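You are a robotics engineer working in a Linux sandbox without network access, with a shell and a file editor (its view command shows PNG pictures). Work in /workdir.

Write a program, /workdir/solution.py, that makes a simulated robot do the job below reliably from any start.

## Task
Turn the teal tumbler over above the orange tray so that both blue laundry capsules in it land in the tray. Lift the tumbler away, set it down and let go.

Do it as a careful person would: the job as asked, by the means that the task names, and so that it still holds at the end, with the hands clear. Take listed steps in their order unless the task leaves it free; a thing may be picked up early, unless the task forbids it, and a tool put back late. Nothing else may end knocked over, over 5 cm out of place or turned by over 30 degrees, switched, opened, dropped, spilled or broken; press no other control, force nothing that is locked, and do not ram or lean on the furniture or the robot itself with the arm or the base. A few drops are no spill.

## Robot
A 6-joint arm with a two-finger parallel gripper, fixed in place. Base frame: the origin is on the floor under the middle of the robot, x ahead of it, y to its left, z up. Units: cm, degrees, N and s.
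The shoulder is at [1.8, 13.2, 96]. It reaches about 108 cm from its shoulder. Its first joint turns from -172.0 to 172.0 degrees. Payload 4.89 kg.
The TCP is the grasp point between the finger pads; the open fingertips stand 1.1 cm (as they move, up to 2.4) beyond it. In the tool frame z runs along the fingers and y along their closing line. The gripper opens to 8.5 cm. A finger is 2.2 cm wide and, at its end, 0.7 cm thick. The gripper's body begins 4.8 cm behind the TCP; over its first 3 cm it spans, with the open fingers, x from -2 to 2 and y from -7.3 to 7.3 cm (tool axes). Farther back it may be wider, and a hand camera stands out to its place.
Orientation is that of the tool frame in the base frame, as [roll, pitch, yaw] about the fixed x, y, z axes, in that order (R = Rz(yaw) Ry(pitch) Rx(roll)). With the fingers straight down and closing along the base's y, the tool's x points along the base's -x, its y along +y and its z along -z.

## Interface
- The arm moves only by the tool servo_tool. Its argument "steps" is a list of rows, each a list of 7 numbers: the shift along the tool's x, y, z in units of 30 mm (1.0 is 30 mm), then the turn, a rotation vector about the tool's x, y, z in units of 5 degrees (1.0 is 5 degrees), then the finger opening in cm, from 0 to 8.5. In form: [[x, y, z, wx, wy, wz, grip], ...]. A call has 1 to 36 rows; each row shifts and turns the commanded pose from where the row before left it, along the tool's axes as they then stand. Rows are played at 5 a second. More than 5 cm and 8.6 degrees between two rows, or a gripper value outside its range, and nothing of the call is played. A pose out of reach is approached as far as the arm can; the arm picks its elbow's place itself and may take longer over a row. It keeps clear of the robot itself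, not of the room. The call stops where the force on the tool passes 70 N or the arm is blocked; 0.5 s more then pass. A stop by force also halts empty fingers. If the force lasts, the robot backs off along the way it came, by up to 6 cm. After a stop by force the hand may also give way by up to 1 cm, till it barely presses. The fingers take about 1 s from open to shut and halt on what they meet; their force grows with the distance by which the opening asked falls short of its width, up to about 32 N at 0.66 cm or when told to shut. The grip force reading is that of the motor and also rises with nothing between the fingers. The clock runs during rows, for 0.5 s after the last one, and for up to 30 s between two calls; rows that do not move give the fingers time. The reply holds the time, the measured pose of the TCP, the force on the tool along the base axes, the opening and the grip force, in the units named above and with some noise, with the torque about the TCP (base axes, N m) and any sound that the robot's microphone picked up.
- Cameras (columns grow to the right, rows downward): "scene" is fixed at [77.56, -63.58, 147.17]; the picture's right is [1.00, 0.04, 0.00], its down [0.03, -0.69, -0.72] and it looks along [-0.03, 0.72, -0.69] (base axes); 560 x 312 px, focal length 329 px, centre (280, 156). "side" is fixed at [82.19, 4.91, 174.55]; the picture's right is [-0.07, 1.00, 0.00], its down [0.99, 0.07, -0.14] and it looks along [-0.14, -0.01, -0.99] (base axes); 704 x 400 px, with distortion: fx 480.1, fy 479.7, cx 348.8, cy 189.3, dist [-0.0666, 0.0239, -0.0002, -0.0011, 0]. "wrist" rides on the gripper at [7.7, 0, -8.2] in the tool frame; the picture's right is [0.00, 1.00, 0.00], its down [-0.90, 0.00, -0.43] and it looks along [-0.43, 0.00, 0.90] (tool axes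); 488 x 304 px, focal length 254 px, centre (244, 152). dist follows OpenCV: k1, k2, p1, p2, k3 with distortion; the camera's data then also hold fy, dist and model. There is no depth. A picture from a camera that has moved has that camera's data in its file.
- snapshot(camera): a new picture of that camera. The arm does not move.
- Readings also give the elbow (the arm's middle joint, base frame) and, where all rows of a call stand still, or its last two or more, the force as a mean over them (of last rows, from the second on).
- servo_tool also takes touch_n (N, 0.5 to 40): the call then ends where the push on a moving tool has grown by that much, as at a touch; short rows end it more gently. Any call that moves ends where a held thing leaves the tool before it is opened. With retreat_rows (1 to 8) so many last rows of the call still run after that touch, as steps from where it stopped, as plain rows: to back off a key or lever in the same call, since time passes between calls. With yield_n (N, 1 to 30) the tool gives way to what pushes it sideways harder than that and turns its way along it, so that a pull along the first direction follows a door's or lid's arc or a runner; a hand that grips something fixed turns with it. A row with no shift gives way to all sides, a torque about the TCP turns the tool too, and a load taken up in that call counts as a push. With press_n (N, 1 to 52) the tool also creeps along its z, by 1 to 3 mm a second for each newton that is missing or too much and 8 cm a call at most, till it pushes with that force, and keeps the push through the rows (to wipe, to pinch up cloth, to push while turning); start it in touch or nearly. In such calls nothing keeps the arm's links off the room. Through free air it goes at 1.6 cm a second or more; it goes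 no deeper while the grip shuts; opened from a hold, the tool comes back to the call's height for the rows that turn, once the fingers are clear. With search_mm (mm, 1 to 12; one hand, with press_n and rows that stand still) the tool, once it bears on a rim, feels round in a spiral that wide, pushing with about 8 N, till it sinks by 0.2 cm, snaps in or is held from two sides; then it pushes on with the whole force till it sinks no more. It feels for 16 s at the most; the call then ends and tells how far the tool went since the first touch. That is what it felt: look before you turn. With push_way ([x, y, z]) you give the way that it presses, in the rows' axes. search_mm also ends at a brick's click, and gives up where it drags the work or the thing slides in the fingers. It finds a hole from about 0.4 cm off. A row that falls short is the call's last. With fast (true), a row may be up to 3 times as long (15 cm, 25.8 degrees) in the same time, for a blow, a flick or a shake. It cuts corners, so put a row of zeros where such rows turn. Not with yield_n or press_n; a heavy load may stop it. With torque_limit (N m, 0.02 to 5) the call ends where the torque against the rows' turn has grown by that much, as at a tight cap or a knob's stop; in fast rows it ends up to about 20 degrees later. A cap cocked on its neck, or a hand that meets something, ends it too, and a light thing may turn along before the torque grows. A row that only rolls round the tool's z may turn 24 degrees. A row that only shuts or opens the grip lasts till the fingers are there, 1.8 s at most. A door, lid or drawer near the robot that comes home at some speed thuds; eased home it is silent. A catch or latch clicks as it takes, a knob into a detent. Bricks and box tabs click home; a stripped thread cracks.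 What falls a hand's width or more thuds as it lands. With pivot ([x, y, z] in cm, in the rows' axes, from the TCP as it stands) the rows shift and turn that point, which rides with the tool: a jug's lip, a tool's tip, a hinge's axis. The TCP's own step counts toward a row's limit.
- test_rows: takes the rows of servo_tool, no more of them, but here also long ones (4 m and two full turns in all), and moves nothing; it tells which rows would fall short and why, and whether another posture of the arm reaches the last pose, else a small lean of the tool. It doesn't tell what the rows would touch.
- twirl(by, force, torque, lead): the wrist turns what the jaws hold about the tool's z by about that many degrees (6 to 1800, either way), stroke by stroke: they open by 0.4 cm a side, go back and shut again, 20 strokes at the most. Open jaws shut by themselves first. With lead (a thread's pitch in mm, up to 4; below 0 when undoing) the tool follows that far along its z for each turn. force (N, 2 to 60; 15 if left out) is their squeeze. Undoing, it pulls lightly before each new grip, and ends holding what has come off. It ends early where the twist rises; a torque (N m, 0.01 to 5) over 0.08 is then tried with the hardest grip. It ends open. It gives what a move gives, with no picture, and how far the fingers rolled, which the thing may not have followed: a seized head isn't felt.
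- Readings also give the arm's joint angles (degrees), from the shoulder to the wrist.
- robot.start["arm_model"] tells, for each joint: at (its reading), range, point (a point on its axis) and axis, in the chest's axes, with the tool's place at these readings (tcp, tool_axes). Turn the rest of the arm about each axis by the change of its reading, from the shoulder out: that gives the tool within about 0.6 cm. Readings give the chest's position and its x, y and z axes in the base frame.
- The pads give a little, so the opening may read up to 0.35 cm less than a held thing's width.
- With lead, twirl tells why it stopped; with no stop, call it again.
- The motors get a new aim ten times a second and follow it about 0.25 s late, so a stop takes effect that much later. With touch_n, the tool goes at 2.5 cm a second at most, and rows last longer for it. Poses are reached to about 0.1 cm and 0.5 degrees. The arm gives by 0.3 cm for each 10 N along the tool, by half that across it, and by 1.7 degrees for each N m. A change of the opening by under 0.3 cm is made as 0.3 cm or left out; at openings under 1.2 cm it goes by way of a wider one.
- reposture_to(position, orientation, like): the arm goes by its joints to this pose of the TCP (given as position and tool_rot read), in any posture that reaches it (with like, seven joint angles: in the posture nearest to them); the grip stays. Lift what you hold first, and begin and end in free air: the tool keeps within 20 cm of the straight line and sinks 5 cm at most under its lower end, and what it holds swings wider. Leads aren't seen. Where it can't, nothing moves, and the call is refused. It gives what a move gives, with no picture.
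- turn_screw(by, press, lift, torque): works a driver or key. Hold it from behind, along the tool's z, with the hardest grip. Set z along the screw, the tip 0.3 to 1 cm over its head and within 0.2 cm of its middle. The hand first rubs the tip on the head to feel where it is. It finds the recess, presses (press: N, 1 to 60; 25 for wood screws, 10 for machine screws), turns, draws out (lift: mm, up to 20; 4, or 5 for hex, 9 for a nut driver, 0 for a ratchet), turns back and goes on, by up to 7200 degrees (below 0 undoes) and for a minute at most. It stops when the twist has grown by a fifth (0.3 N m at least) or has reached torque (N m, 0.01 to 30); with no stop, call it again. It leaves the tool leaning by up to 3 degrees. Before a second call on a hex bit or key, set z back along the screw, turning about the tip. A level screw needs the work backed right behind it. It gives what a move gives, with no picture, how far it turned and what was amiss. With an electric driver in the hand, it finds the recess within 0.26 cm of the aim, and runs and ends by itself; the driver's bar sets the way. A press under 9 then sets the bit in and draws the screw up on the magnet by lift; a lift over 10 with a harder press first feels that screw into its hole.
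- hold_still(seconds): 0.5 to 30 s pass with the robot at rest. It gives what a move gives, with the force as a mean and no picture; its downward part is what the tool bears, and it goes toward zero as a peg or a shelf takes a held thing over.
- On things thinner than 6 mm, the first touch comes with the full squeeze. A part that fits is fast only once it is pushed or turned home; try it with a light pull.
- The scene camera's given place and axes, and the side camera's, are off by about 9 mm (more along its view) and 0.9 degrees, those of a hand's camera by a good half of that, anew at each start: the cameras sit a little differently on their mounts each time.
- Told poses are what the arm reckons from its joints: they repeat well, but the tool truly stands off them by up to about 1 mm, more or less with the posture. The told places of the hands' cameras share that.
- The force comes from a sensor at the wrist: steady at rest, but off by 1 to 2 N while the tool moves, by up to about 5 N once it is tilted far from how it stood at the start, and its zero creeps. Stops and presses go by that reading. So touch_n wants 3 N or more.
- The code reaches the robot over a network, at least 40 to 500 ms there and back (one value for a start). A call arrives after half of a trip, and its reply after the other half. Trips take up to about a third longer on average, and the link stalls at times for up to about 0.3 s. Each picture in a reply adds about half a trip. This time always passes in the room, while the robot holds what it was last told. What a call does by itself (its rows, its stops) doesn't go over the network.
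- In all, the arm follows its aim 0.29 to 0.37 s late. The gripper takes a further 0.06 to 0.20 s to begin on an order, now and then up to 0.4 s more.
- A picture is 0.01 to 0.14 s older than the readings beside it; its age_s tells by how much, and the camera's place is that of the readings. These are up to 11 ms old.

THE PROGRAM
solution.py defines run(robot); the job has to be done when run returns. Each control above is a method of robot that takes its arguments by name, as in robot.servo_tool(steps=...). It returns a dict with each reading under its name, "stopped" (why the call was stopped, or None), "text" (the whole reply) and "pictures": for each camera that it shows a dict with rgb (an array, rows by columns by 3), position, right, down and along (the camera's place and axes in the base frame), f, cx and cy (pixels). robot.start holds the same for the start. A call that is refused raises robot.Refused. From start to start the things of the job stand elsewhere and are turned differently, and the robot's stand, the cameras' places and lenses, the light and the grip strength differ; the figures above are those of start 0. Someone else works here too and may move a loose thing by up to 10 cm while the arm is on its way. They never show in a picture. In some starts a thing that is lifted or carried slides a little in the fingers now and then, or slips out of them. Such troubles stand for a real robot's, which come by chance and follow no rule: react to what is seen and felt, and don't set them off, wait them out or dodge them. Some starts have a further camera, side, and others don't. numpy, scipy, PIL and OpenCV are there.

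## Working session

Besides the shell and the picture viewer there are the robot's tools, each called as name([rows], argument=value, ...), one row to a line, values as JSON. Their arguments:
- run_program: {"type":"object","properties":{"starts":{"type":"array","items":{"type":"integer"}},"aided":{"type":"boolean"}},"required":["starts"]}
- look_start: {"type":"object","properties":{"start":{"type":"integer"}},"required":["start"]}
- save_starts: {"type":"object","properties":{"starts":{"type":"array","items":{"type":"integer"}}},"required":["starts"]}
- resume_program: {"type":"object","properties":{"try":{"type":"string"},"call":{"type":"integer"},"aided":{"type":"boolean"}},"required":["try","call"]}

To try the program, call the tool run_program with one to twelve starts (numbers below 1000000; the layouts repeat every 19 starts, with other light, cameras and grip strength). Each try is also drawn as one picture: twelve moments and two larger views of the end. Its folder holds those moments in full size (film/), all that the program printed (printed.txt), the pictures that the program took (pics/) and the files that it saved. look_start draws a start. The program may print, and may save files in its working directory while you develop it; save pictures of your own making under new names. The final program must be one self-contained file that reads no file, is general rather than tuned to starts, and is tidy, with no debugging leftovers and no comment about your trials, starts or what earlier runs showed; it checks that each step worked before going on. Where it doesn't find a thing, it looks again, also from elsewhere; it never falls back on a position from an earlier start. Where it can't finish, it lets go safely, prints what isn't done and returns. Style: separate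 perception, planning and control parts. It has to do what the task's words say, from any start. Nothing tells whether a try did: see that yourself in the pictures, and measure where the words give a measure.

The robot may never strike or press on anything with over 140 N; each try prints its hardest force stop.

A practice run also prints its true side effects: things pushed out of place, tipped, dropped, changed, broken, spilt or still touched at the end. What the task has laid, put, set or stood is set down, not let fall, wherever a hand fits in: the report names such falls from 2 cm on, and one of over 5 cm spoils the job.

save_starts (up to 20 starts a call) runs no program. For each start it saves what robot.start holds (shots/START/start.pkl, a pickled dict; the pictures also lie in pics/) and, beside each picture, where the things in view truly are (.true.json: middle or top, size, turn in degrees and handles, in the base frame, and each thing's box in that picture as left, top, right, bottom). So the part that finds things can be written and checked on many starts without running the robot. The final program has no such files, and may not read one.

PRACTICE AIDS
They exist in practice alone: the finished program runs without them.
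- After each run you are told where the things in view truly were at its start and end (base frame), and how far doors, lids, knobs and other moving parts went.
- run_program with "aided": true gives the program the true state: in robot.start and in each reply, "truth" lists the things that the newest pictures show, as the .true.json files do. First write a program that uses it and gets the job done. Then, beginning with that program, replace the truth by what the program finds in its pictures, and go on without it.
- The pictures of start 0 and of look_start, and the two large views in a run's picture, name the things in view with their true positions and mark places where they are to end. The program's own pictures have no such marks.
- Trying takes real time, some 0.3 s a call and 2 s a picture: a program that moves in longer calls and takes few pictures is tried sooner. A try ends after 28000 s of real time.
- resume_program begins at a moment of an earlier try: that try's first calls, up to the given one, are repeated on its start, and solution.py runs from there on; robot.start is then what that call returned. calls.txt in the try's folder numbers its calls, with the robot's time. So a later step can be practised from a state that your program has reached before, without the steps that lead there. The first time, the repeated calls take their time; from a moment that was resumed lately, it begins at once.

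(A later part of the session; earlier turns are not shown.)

View /workdir/m_wrist.png

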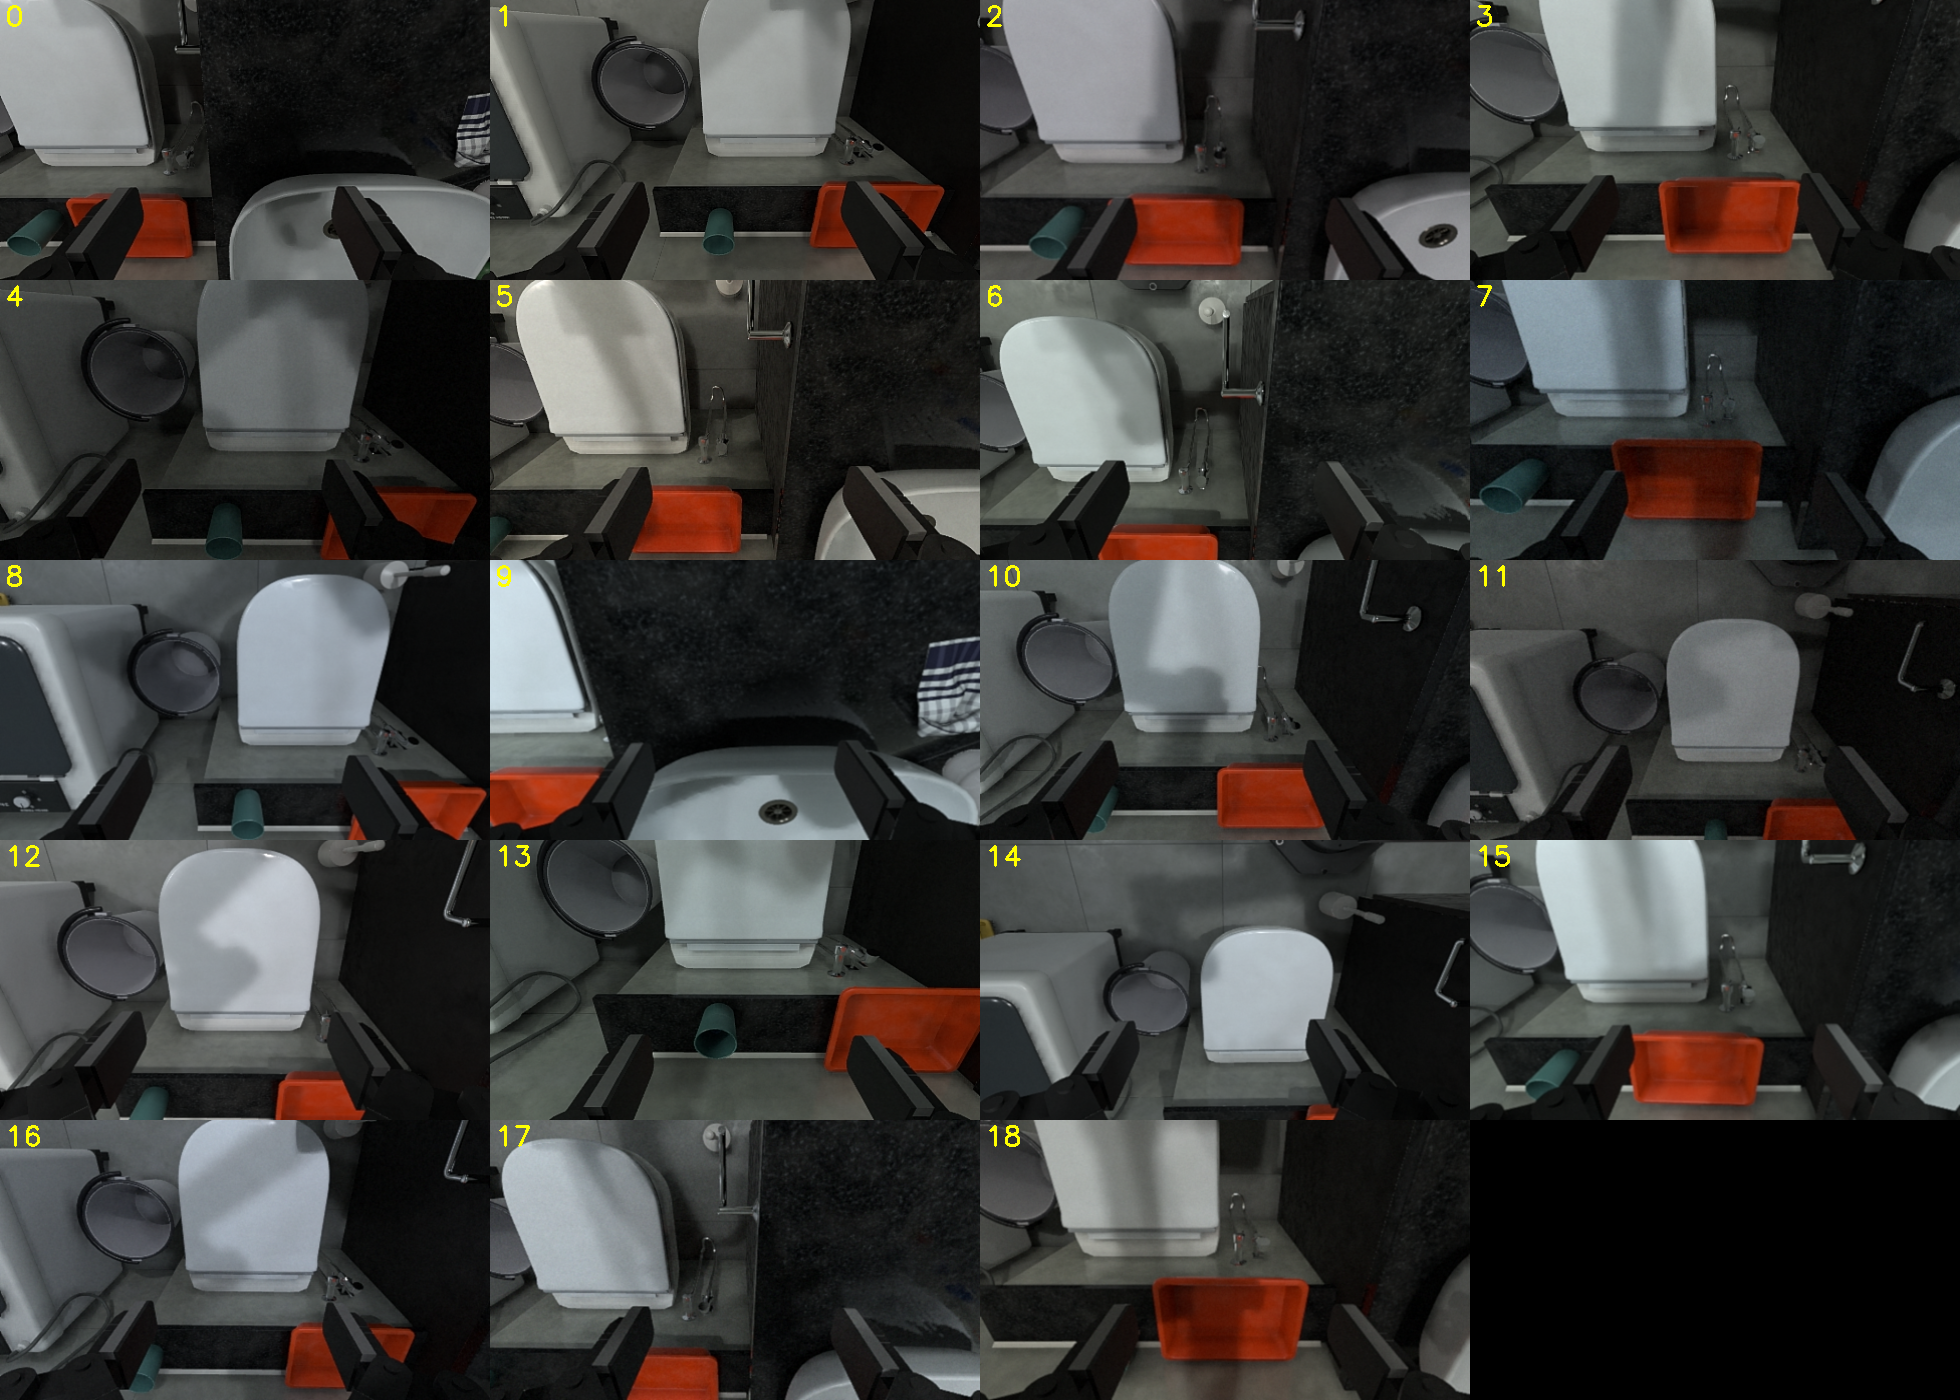

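View /workdir/m_side.png

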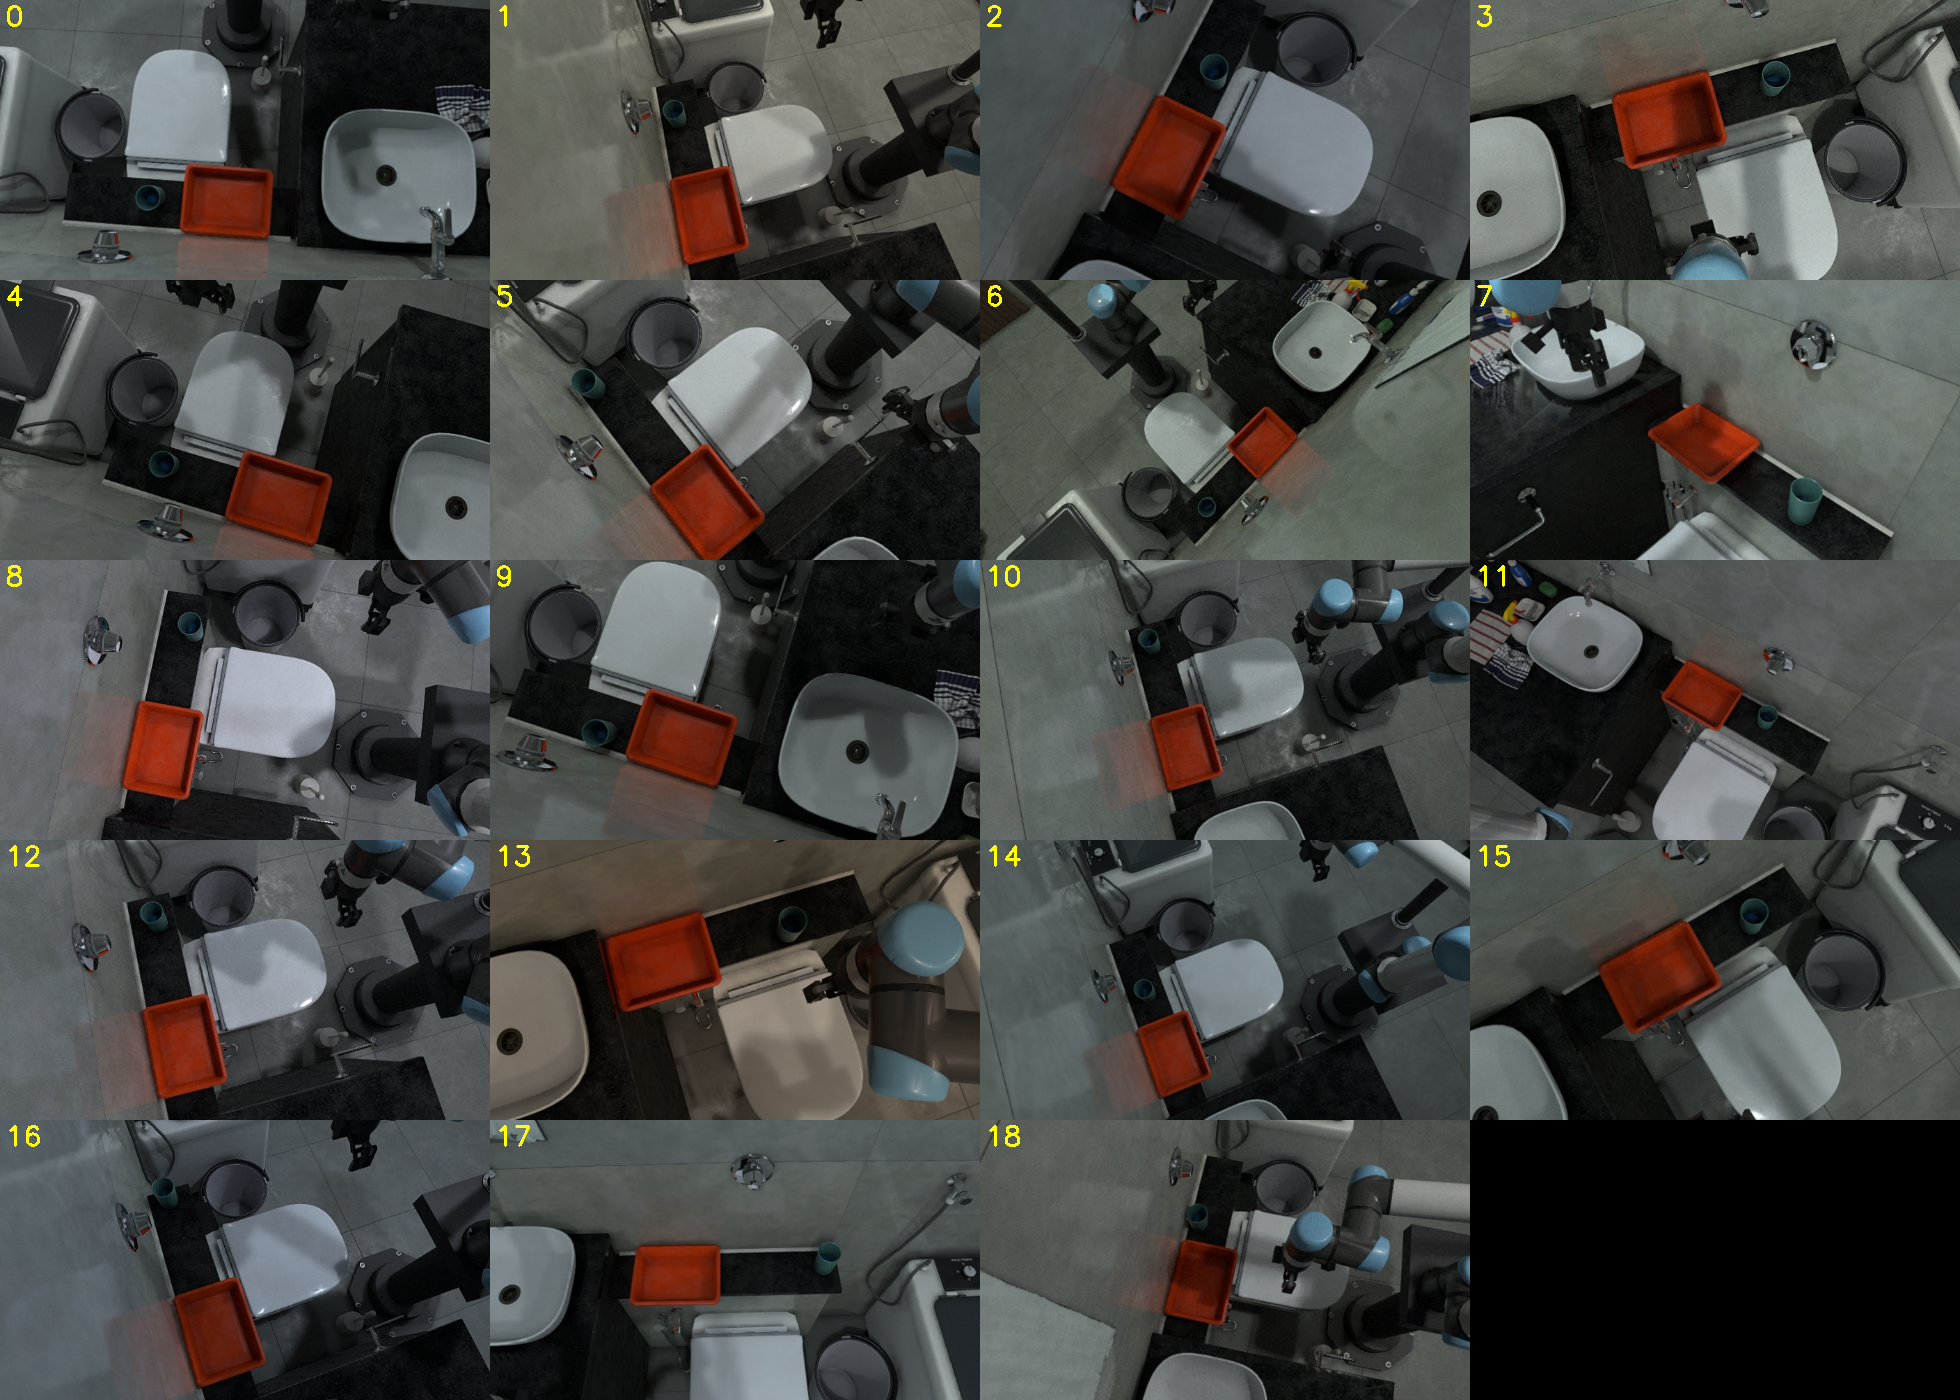

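```bash
cd /workdir; cat > kin.py <<'E'
import numpy as np, pickle
from scipy.spatial.transform import Rotation as Rot
class Arm:
    def __init__(s, start):
        m=start['arm_model']; s.q0=np.array(m['at'],float); s.lim=np.array(m['range'],float)
        C=np.array(start['chest axes'],float).T; o=np.array(start['chest position'],float)
        s.pt=np.array(m['point'])@C.T+o; s.ax=np.array(m['axis'])@C.T
        s.p0=C@np.array(m['tcp'])+o; s.R0=Rot.from_matrix(C@np.array(m['tool_axes']).T).as_matrix()
    def fk(s,q,full=False):
        R=np.eye(3); t=np.zeros(3); pts=[];axs=[]
        for i in range(7):
            pts.append(R@s.pt[i]+t); axs.append(R@s.ax[i])
            Ri=Rot.from_rotvec(s.ax[i]*np.radians(q[i]-s.q0[i])).as_matrix()
            t=t+R@(s.pt[i]-Ri@s.pt[i]); R=R@Ri
        if full: return R@s.p0+t,R@s.R0,np.array(pts),np.array(axs)
        return R@s.p0+t,R@s.R0
    def ik(s,p,R,q):
        q=np.array(q,float)
        for _ in range(100):
            pp,RR,pts,axs=s.fk(q,True)
            e=np.r_[p-pp,20*Rot.from_matrix(R@RR.T).as_rotvec()]
            if np.linalg.norm(e)<0.01: break
            J=np.vstack([np.cross(axs,pp-pts).T,20*axs.T])
            d=J.T@np.linalg.solve(J@J.T+1.0*np.eye(6),e)
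            q=np.clip(q+np.degrees(d)*min(1,0.3/np.abs(d).max()),s.lim[:,0],s.lim[:,1])
        return q,np.linalg.norm(e)
def level(yaw,pitch,roll=0):
    B=np.array([[0,0,1],[0,-1,0],[1,0,0]],float)
    return Rot.from_euler('ZYX',[yaw,pitch,roll],degrees=True).as_matrix()@B
if __name__=='__main__':
    import json
    for i in range(19):
        s=pickle.load(open(f'shots/{i}/start.pkl','rb')); a=Arm(s)
        T={t['name']:np.array(t['centre']) for t in json.load(open(f'shots/{i}/pics/000_scene.true.json'))['things']}
        c=T['teal tumbler']; az=np.degrees(np.arctan2(c[1],c[0]-6))
        q,e=a.ik(c+[0,0,2],level(az,5),[az,30,0,70,10,-90,0])
        q2,e2=a.ik(T['orange tray']+[0,0,15],level(0,0),q)
        print(i,round(az),q.round(),round(e,2),q2.round(),round(e2,2))
E
python3 kin.py
python3 - <<'E'
import cv2,numpy as np
def crop(i,cam,box,k):
    im=cv2.imread(f'/workdir/shots/{i}/pics/000_{cam}.png'); x0,y0,x1,y1=box
    im=(255*(im[y0:y1,x0:x1]/255.)**0.6).astype(np.uint8)
    return cv2.resize(im,(600,600),interpolation=cv2.INTER_CUBIC)
a=[crop(7,'side',(40,0,240,200),3),crop(7,'side',(400,250,530,380),3),crop(13,'wrist',(170,150,280,260),3)]
b=[crop(8,'scene',(0,150,162,312),3),crop(16,'scene',(50,20,200,170),3),crop(7,'scene',(200,210,280,290),3)]
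cv2.imwrite('/workdir/z.png',np.vstack([np.hstack(a),np.hstack(b)]))
E
```

```text
0 -15 [-28.  63.   0.  79.  47. -78.  -1.] 0.0 [-13.  50.   0.  91.  51. -77.  -0.] 0.0
1 -20 [-31.  69.   0.  65.  39. -79.  -1.] 0.0 [ -8.  50.   0.  91.  51. -82.   0.] 0.0
2 -19 [-30.  68.   0.  66.  39. -79.  -1.] 0.0 [-16.  55.   0.  80.  45. -74.  -0.] 0.0
3 -16 [-28.  65.   0.  73.  44. -78.  -1.] 0.0 [ -8.  50.   0.  91.  51. -82.   0.] 0.0
4 -17 [-31.  60.   0.  89.  53. -77.  -1.] 0.0 [ -3.  46.   0.  99.  55. -87.   0.] 0.0
5 -25 [-36.  68.   0.  66.  40. -79.  -1.] 0.0 [ -3.  46.   0.  99.  56. -87.   0.] 0.0
6 -17 [-29.  66.   0.  73.  44. -78.  -1.] 0.0 [ -3.  51.   0.  89.  50. -87.   0.] 0.0
7 -19 [-31.  65.   0.  75.  45. -78.  -1.] 0.0 [ -8.  50.   0.  90.  51. -82.  -0.] 0.0
8 -19 [-30.  67.   0.  69.  41. -78.  -1.] 0.0 [ -3.  55.   0.  79.  44. -87.   0.] 0.0
9 -17 [-28.  69.   0.  65.  39. -79.  -1.] 0.0 [-18.  50.   0.  91.  51. -72.   0.] 0.0
10 -19 [-29.  80.   0.  38.  24. -80.  -1.] 0.01 [ -3.  61.   0.  67.  37. -87.   0.] 0.0
11 -20 [-31.  70.   0.  63.  38. -79.  -1.] 0.0 [-18.  50.   0.  91.  51. -72.  -0.] 0.0
12 -25 [-36.  76.   0.  49.  29. -80.  -1.] 0.0 [-12.  55.   0.  80.  45. -78.   0.] 0.0
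13 -9 [-24.  57.   0.  97.  58. -76.  -1.] 0.0 [  10.   50.    0.   91.   51. -100.    0.] 0.0
14 -19 [-30.  72.   0.  58.  35. -79.  -1.] 0.0 [-16.  55.   0.  80.  45. -74.  -0.] 0.0
15 -15 [-25.  73.   0.  54.  33. -79.  -1.] 0.0 [ -7.  60.   0.  69.  39. -83.  -0.] 0.0
16 -32 [-42.  82.   0.  36.  22. -80.  -1.] 0.01 [-18.  50.   0.  91.  51. -72.   0.] 0.0
17 -23 [-33.  78.   0.  44.  27. -80.  -1.] 0.0 [ -3.  55.   0.  79.  44. -87.   0.] 0.0
18 -8 [-21.  62.   0.  82.  49. -77.  -1.] 0.0 [ -3.  46.   0.  99.  55. -87.  -0.] 0.01
```

View /workdir/z.png

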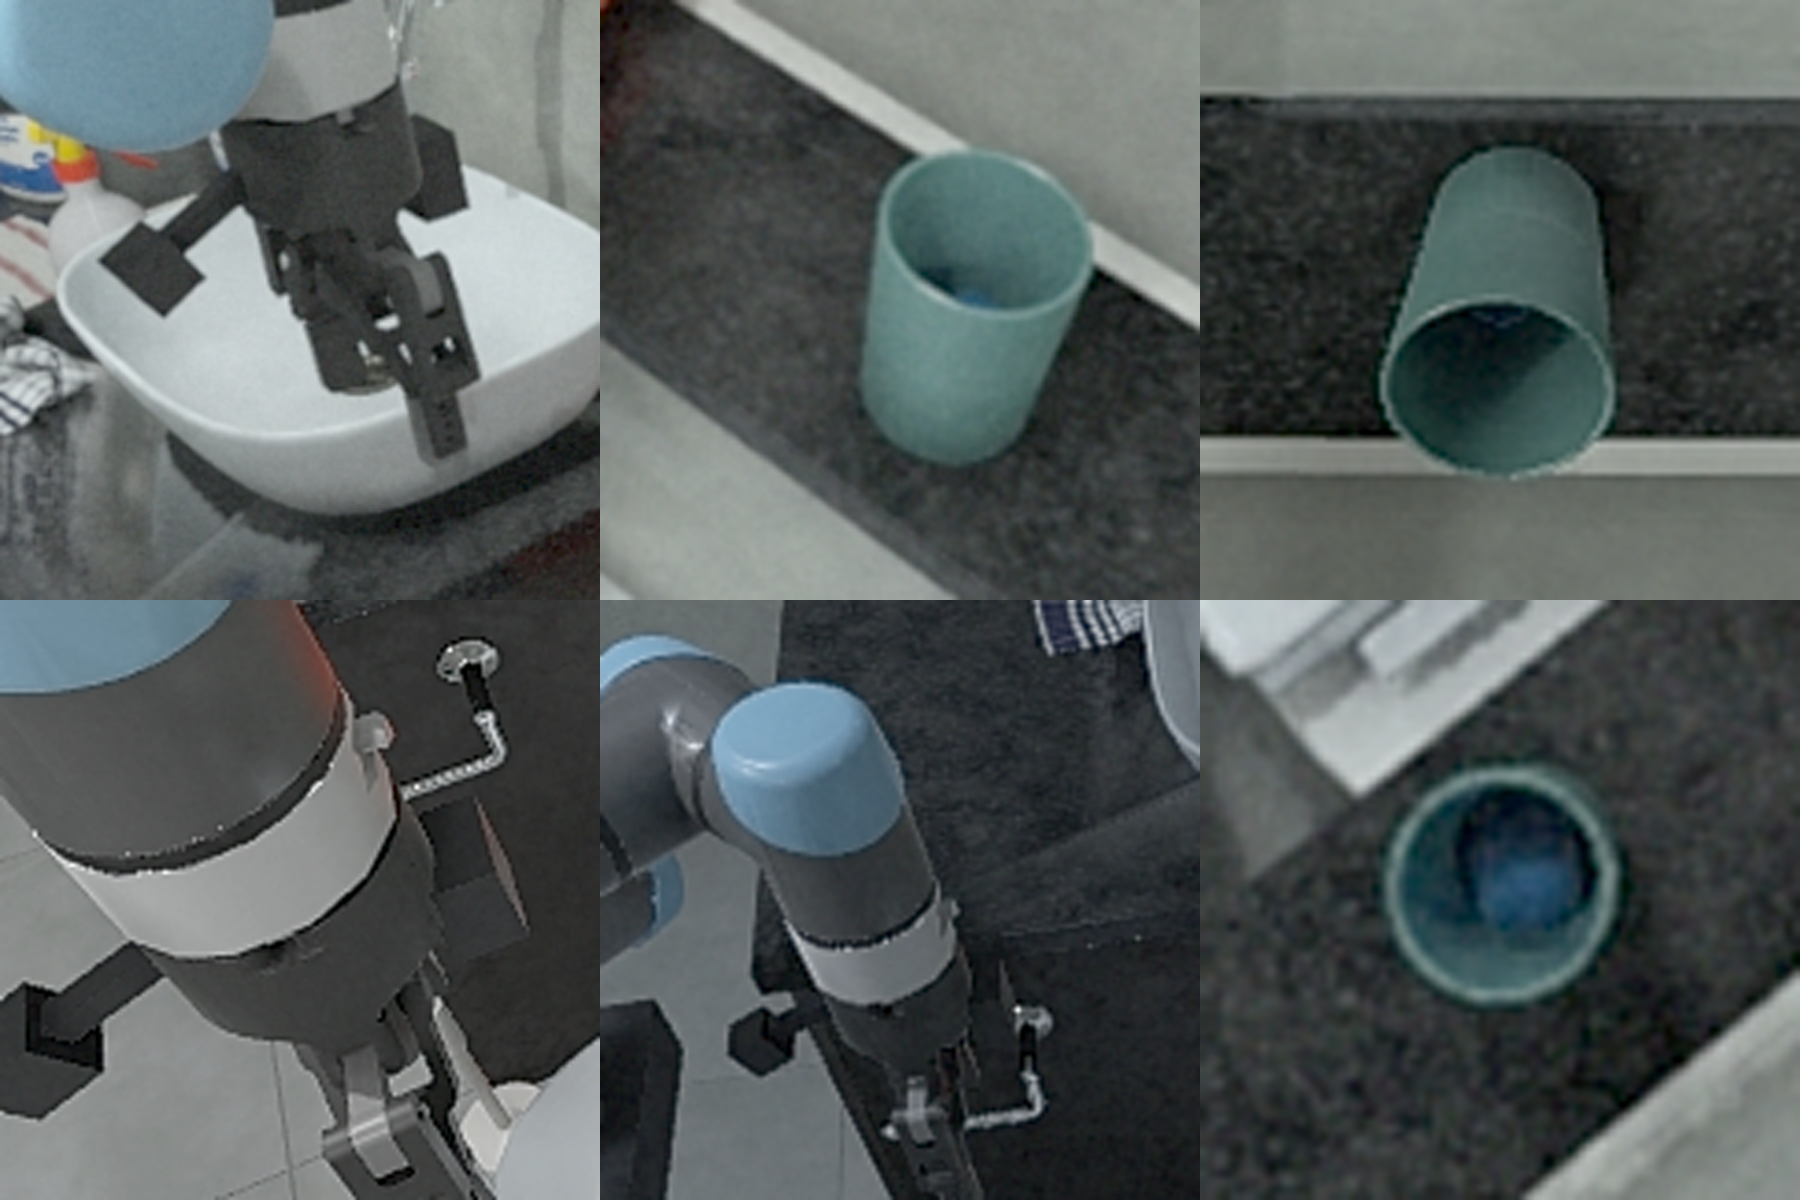

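```bash
cd /workdir; cat > solution.py <<'E'
import numpy as np, pickle
from scipy.spatial.transform import Rotation as Rot
def level(yaw,pitch,roll=0):
    B=np.array([[0,0,1],[0,-1,0],[1,0,0]],float)
    return Rot.from_euler('ZYX',[yaw,pitch,roll],degrees=True).as_matrix()@B
class C:
    def __init__(s,robot):
        s.r=robot; s.last=robot.start; s.grip=8.5; s.log=[]
    def pose(s):
        return np.array(s.last['position']),Rot.from_euler('xyz',s.last['tool_rot'],degrees=True).as_matrix()
    def note(s,tag,rep):
        s.last=rep; s.log.append((tag,rep))
        print(tag,rep['text'].replace('\n',' | '),list(rep.get('pictures',{})))
        print('    ',[(t['name'],t['centre'],t.get('tilt')) for t in rep.get('truth',[]) if 'size' in t])
    def go(s,tag,way,step=2.5,turn=6,**kw):
        p,R=s.pose(); rows=[]
        for p1,R1 in way:
            w=Rot.from_matrix(R.T@R1).as_rotvec(degrees=True); d=np.array(p1)-p
            n=max(1,int(np.ceil(max(np.linalg.norm(d)/step,np.linalg.norm(w)/turn))))
            for k in range(n):
                rows.append([*(R.T@d/n/3),*(w/n/5),s.grip]); R=R@Rot.from_rotvec(w/n,degrees=True).as_matrix()
            p=np.array(p1)
        for i in range(0,len(rows),36):
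            s.note(tag,s.r.servo_tool(steps=[[float(v) for v in r] for r in rows[i:i+36]],**kw))
            if s.last['stopped']: break
    def jaw(s,g):
        s.grip=g; s.note('jaw',s.r.servo_tool(steps=[[0,0,0,0,0,0,g]]*3))
    def snap(s,tag,cams=('wrist','scene','side')):
        for c in cams:
            rep=s.r.snapshot(camera=c); s.log.append((tag+'_'+c,rep))
        print('snap',tag,list(rep),[(t['name'],t['centre'],t.get('tilt')) for t in rep.get('truth',[]) if 'size' in t])
        return rep
def run(robot):
    c=C(robot)
    try: job(robot,c)
    finally: pickle.dump(c.log,open('log.pkl','wb'))
def job(robot,c):
    T={t['name']:np.array(t['centre']) for t in robot.start['truth']}
    cup,tray=T['teal tumbler'],T['orange tray']
    hub=np.array([65,-15,102.]); R=level(0,20)
    c.note('repost',robot.reposture_to(position=hub.tolist(),orientation=Rot.from_matrix(R).as_euler('xyz',degrees=True).tolist(),like=[-30,10,0,110,10,-60,0]))
    rep=c.snap('hub')
    az=np.degrees(np.arctan2(cup[1],cup[0]-6))*0.6
    Rg=level(az,10); a=Rg[:,2]
    for roll in (0,-40,40):
        c.go('look',[(cup+[0,0,12]-14*a,level(az,15,roll))],step=3,turn=8)
    c.go('pre',[(cup+[0,0,2]-8*a,Rg)])
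    T.update({t['name']:np.array(t['centre']) for t in c.snap('pre')['truth']})
    cup,tray=T['teal tumbler'],T['orange tray']
    g=cup+[0,0,2]
    c.go('pre2',[(g-7*a,Rg)])
    c.go('in',[(g,Rg)],step=1.2,touch_n=8)
    c.jaw(0)
    c.snap('held')
    c.go('lift',[(g+[0,0,1.5],Rg)],step=1)
    c.go('lift',[(g+[0,0,10],Rg)],step=1.5)
    c.snap('lifted')
    p=np.array([tray[0],tray[1]-3,g[2]+10])
    c.go('carry',[(p,level(0,10))],step=2)
    c.snap('over')
    Rp=level(0,10)
    for ang in (45,80,100,120,140,160,172):
        c.go('tip%d'%ang,[(p,Rot.from_euler('x',-ang,degrees=True).as_matrix()@Rp)],turn=6)
        c.snap('tip',('wrist','side'))
    c.go('back',[(p,Rot.from_euler('x',-90,degrees=True).as_matrix()@Rp),(p,Rp)],turn=8)
    c.snap('back')
    c.go('home',[(g+[0,0,10],Rg),(g+[0,0,1.0],Rg)],step=2)
    c.go('down',[(g-[0,0,0.6],Rg)],step=0.2,touch_n=4)
    c.jaw(8.5)
    c.go('out',[(g-9*a,Rg),(g-14*a+[0,0,12],Rg)],step=1.5)
    c.snap('end')
E
```

```text
(no output)
```

run_program(starts=[0], aided=true)

```text
start 0: the program ran to its end; ended at 57 s after 58 calls; force stops 0; side effects: none; picture: runs/002_start0/film.png
truly, at the start (base frame, cm): teal tumbler middle [89.3, -23.1, 70.1], turned -11.0 degrees; orange tray middle [88.9, 0.3, 68.0], turned -91.0 degrees; laundry capsule middle [89.3, -23.1, 68.5], turned -11.0 degrees
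truly, at the end (base frame, cm): teal tumbler middle [89.4, -23.1, 70.1], turned -11.0 degrees; orange tray middle [89.1, 0.2, 68.0], turned -91.0 degrees; laundry capsule middle [92.7, 9.8, 66.5], turned -180.0 degrees; laundry capsule middle [89.0, -6.5, 66.5], turned 152.0 degrees; flush knob middle [96.5, -22.8, 104.4], slid to -0.0 (shut 0.0, open 0.8)
truly, parts that move: flush knob slides from 0 (shut) to 8 (open) mm: -0 at the start, -0 to -0 on the way, -0 at the end; toilet lid turns from 0 (shut) to 98 (open) degrees: -0 at the start, -0 to -0 on the way, -0 at the end; angle valve knob turns from 0 (shut) to 90 (open) degrees: 0 at the start, 0 to 0 on the way, 0 at the end; toilet seat turns from 0 (shut) to 96 (open) degrees: -0 at the start, -0 to -0 on the way, -0 at the end; hand spray lever turns from 0 (shut) to 8 (open) degrees: -0 at the start, -0 to -0 on the way, -0 at the end
 0.0, 1.0]] []
     [('teal tumbler', [89.3, -23.1, 71.2], 0), ('orange tray', [89.1, 0.2, 68.0], 0), ('laundry capsule', [92.7, 9.8, 66.5], 180), ('laundry capsule', [89.0, -6.5, 66.5], 180)]
down time: 50.6 | position: [89.33, -23.09, 72.04] | tool_rot: [-179.7, -79.9, -9.9] | contact_force: [0.2, -1.0, 1.5] | wrist_torque: [0.11, 0.26, 0.12] | finger_gap: 6.96 | gripper_force: 31.2 | joint angles: [-30.1, 62.3, 0.0, 76.9, 38.4, -69.8, -3.7] | elbow: [38.91, -18.17, 115.8] | joints allow a turn about the tool's z of: [170.0, -170.0] | chest position: [0.0, -0.0, 95.99] | chest axes: [[1.0, 0.0, 0.0], [0.0, 1.0, 0.0], [0.0, 0.0, 1.0]] | stopped in row 8: the force on the tool changed by as much as was asked; the commanded pose now lies on the row's line, as far along as the tool got []
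     [('teal tumbler', [89.4, -23.1, 70.1], 0), ('orange tray', [89.1, 0.2, 68.0], 0), ('laundry capsule', [92.7, 9.8, 66.5], 180), ('laundry capsule', [89.0, -6.5, 66.5], 180)]
jaw time: 52.3 | position: [89.33, -23.09, 72.04] | tool_rot: [-179.6, -79.9, -9.9] | contact_force: [0.4, -1.2, 1.2] | mean force: [0.3, -1.12, 1.29] | wrist_torque: [0.12, 0.26, 0.13] | finger_gap: 8.52 | gripper_force: 0.1 | joint angles: [-30.1, 62.3, 0.0, 76.9, 38.4, -69.8, -3.7] | elbow: [38.91, -18.17, 115.8] | joints allow a turn about the tool's z of: [170.0, -170.0] | chest position: [0.0, -0.0, 95.99] | chest axes: [[1.0, 0.0, 0.0], [0.0, 1.0, 0.0], [0.0, 0.0, 1.0]] []
     [('teal tumbler', [89.4, -23.1, 70.1], 0), ('orange tray', [89.1, 0.2, 68.0], 0), ('laundry capsule', [92.7, 9.8, 66.5], 180), ('laundry capsule', [89.0, -6.5, 66.5], 180)]
out time: 56.4 | position: [75.6, -20.82, 86.5] | tool_rot: [177.3, -79.9, -6.5] | contact_force: [-0.1, -1.0, 0.6] | wrist_torque: [0.11, 0.18, 0.11] | finger_gap: 8.52 | gripper_force: 0.0 | joint angles: [-36.1, 35.0, 0.0, 105.7, 39.4, -63.6, -5.5] | elbow: [26.09, -13.79, 130.8] | joints allow a turn about the tool's z of: [180.0, -170.0] | chest position: [0.0, -0.0, 95.99] | chest axes: [[1.0, 0.0, 0.0], [0.0, 1.0, 0.0], [0.0, 0.0, 1.0]] []
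     [('teal tumbler', [89.4, -23.1, 70.1], 0), ('orange tray', [89.1, 0.2, 68.0], 0), ('laundry capsule', [92.7, 9.8, 66.5], 180), ('laundry capsule', [89.0, -6.5, 66.5], 180)]
snap end ['stopped', 'text', 'taken', 'truth', 'pictures'] [('teal tumbler', [89.4, -23.1, 70.1], 0), ('orange tray', [89.1, 0.2, 68.0], 0), ('laundry capsule', [92.7, 9.8, 66.5], 180), ('laundry capsule', [89.0, -6.5, 66.5], 180)]
```

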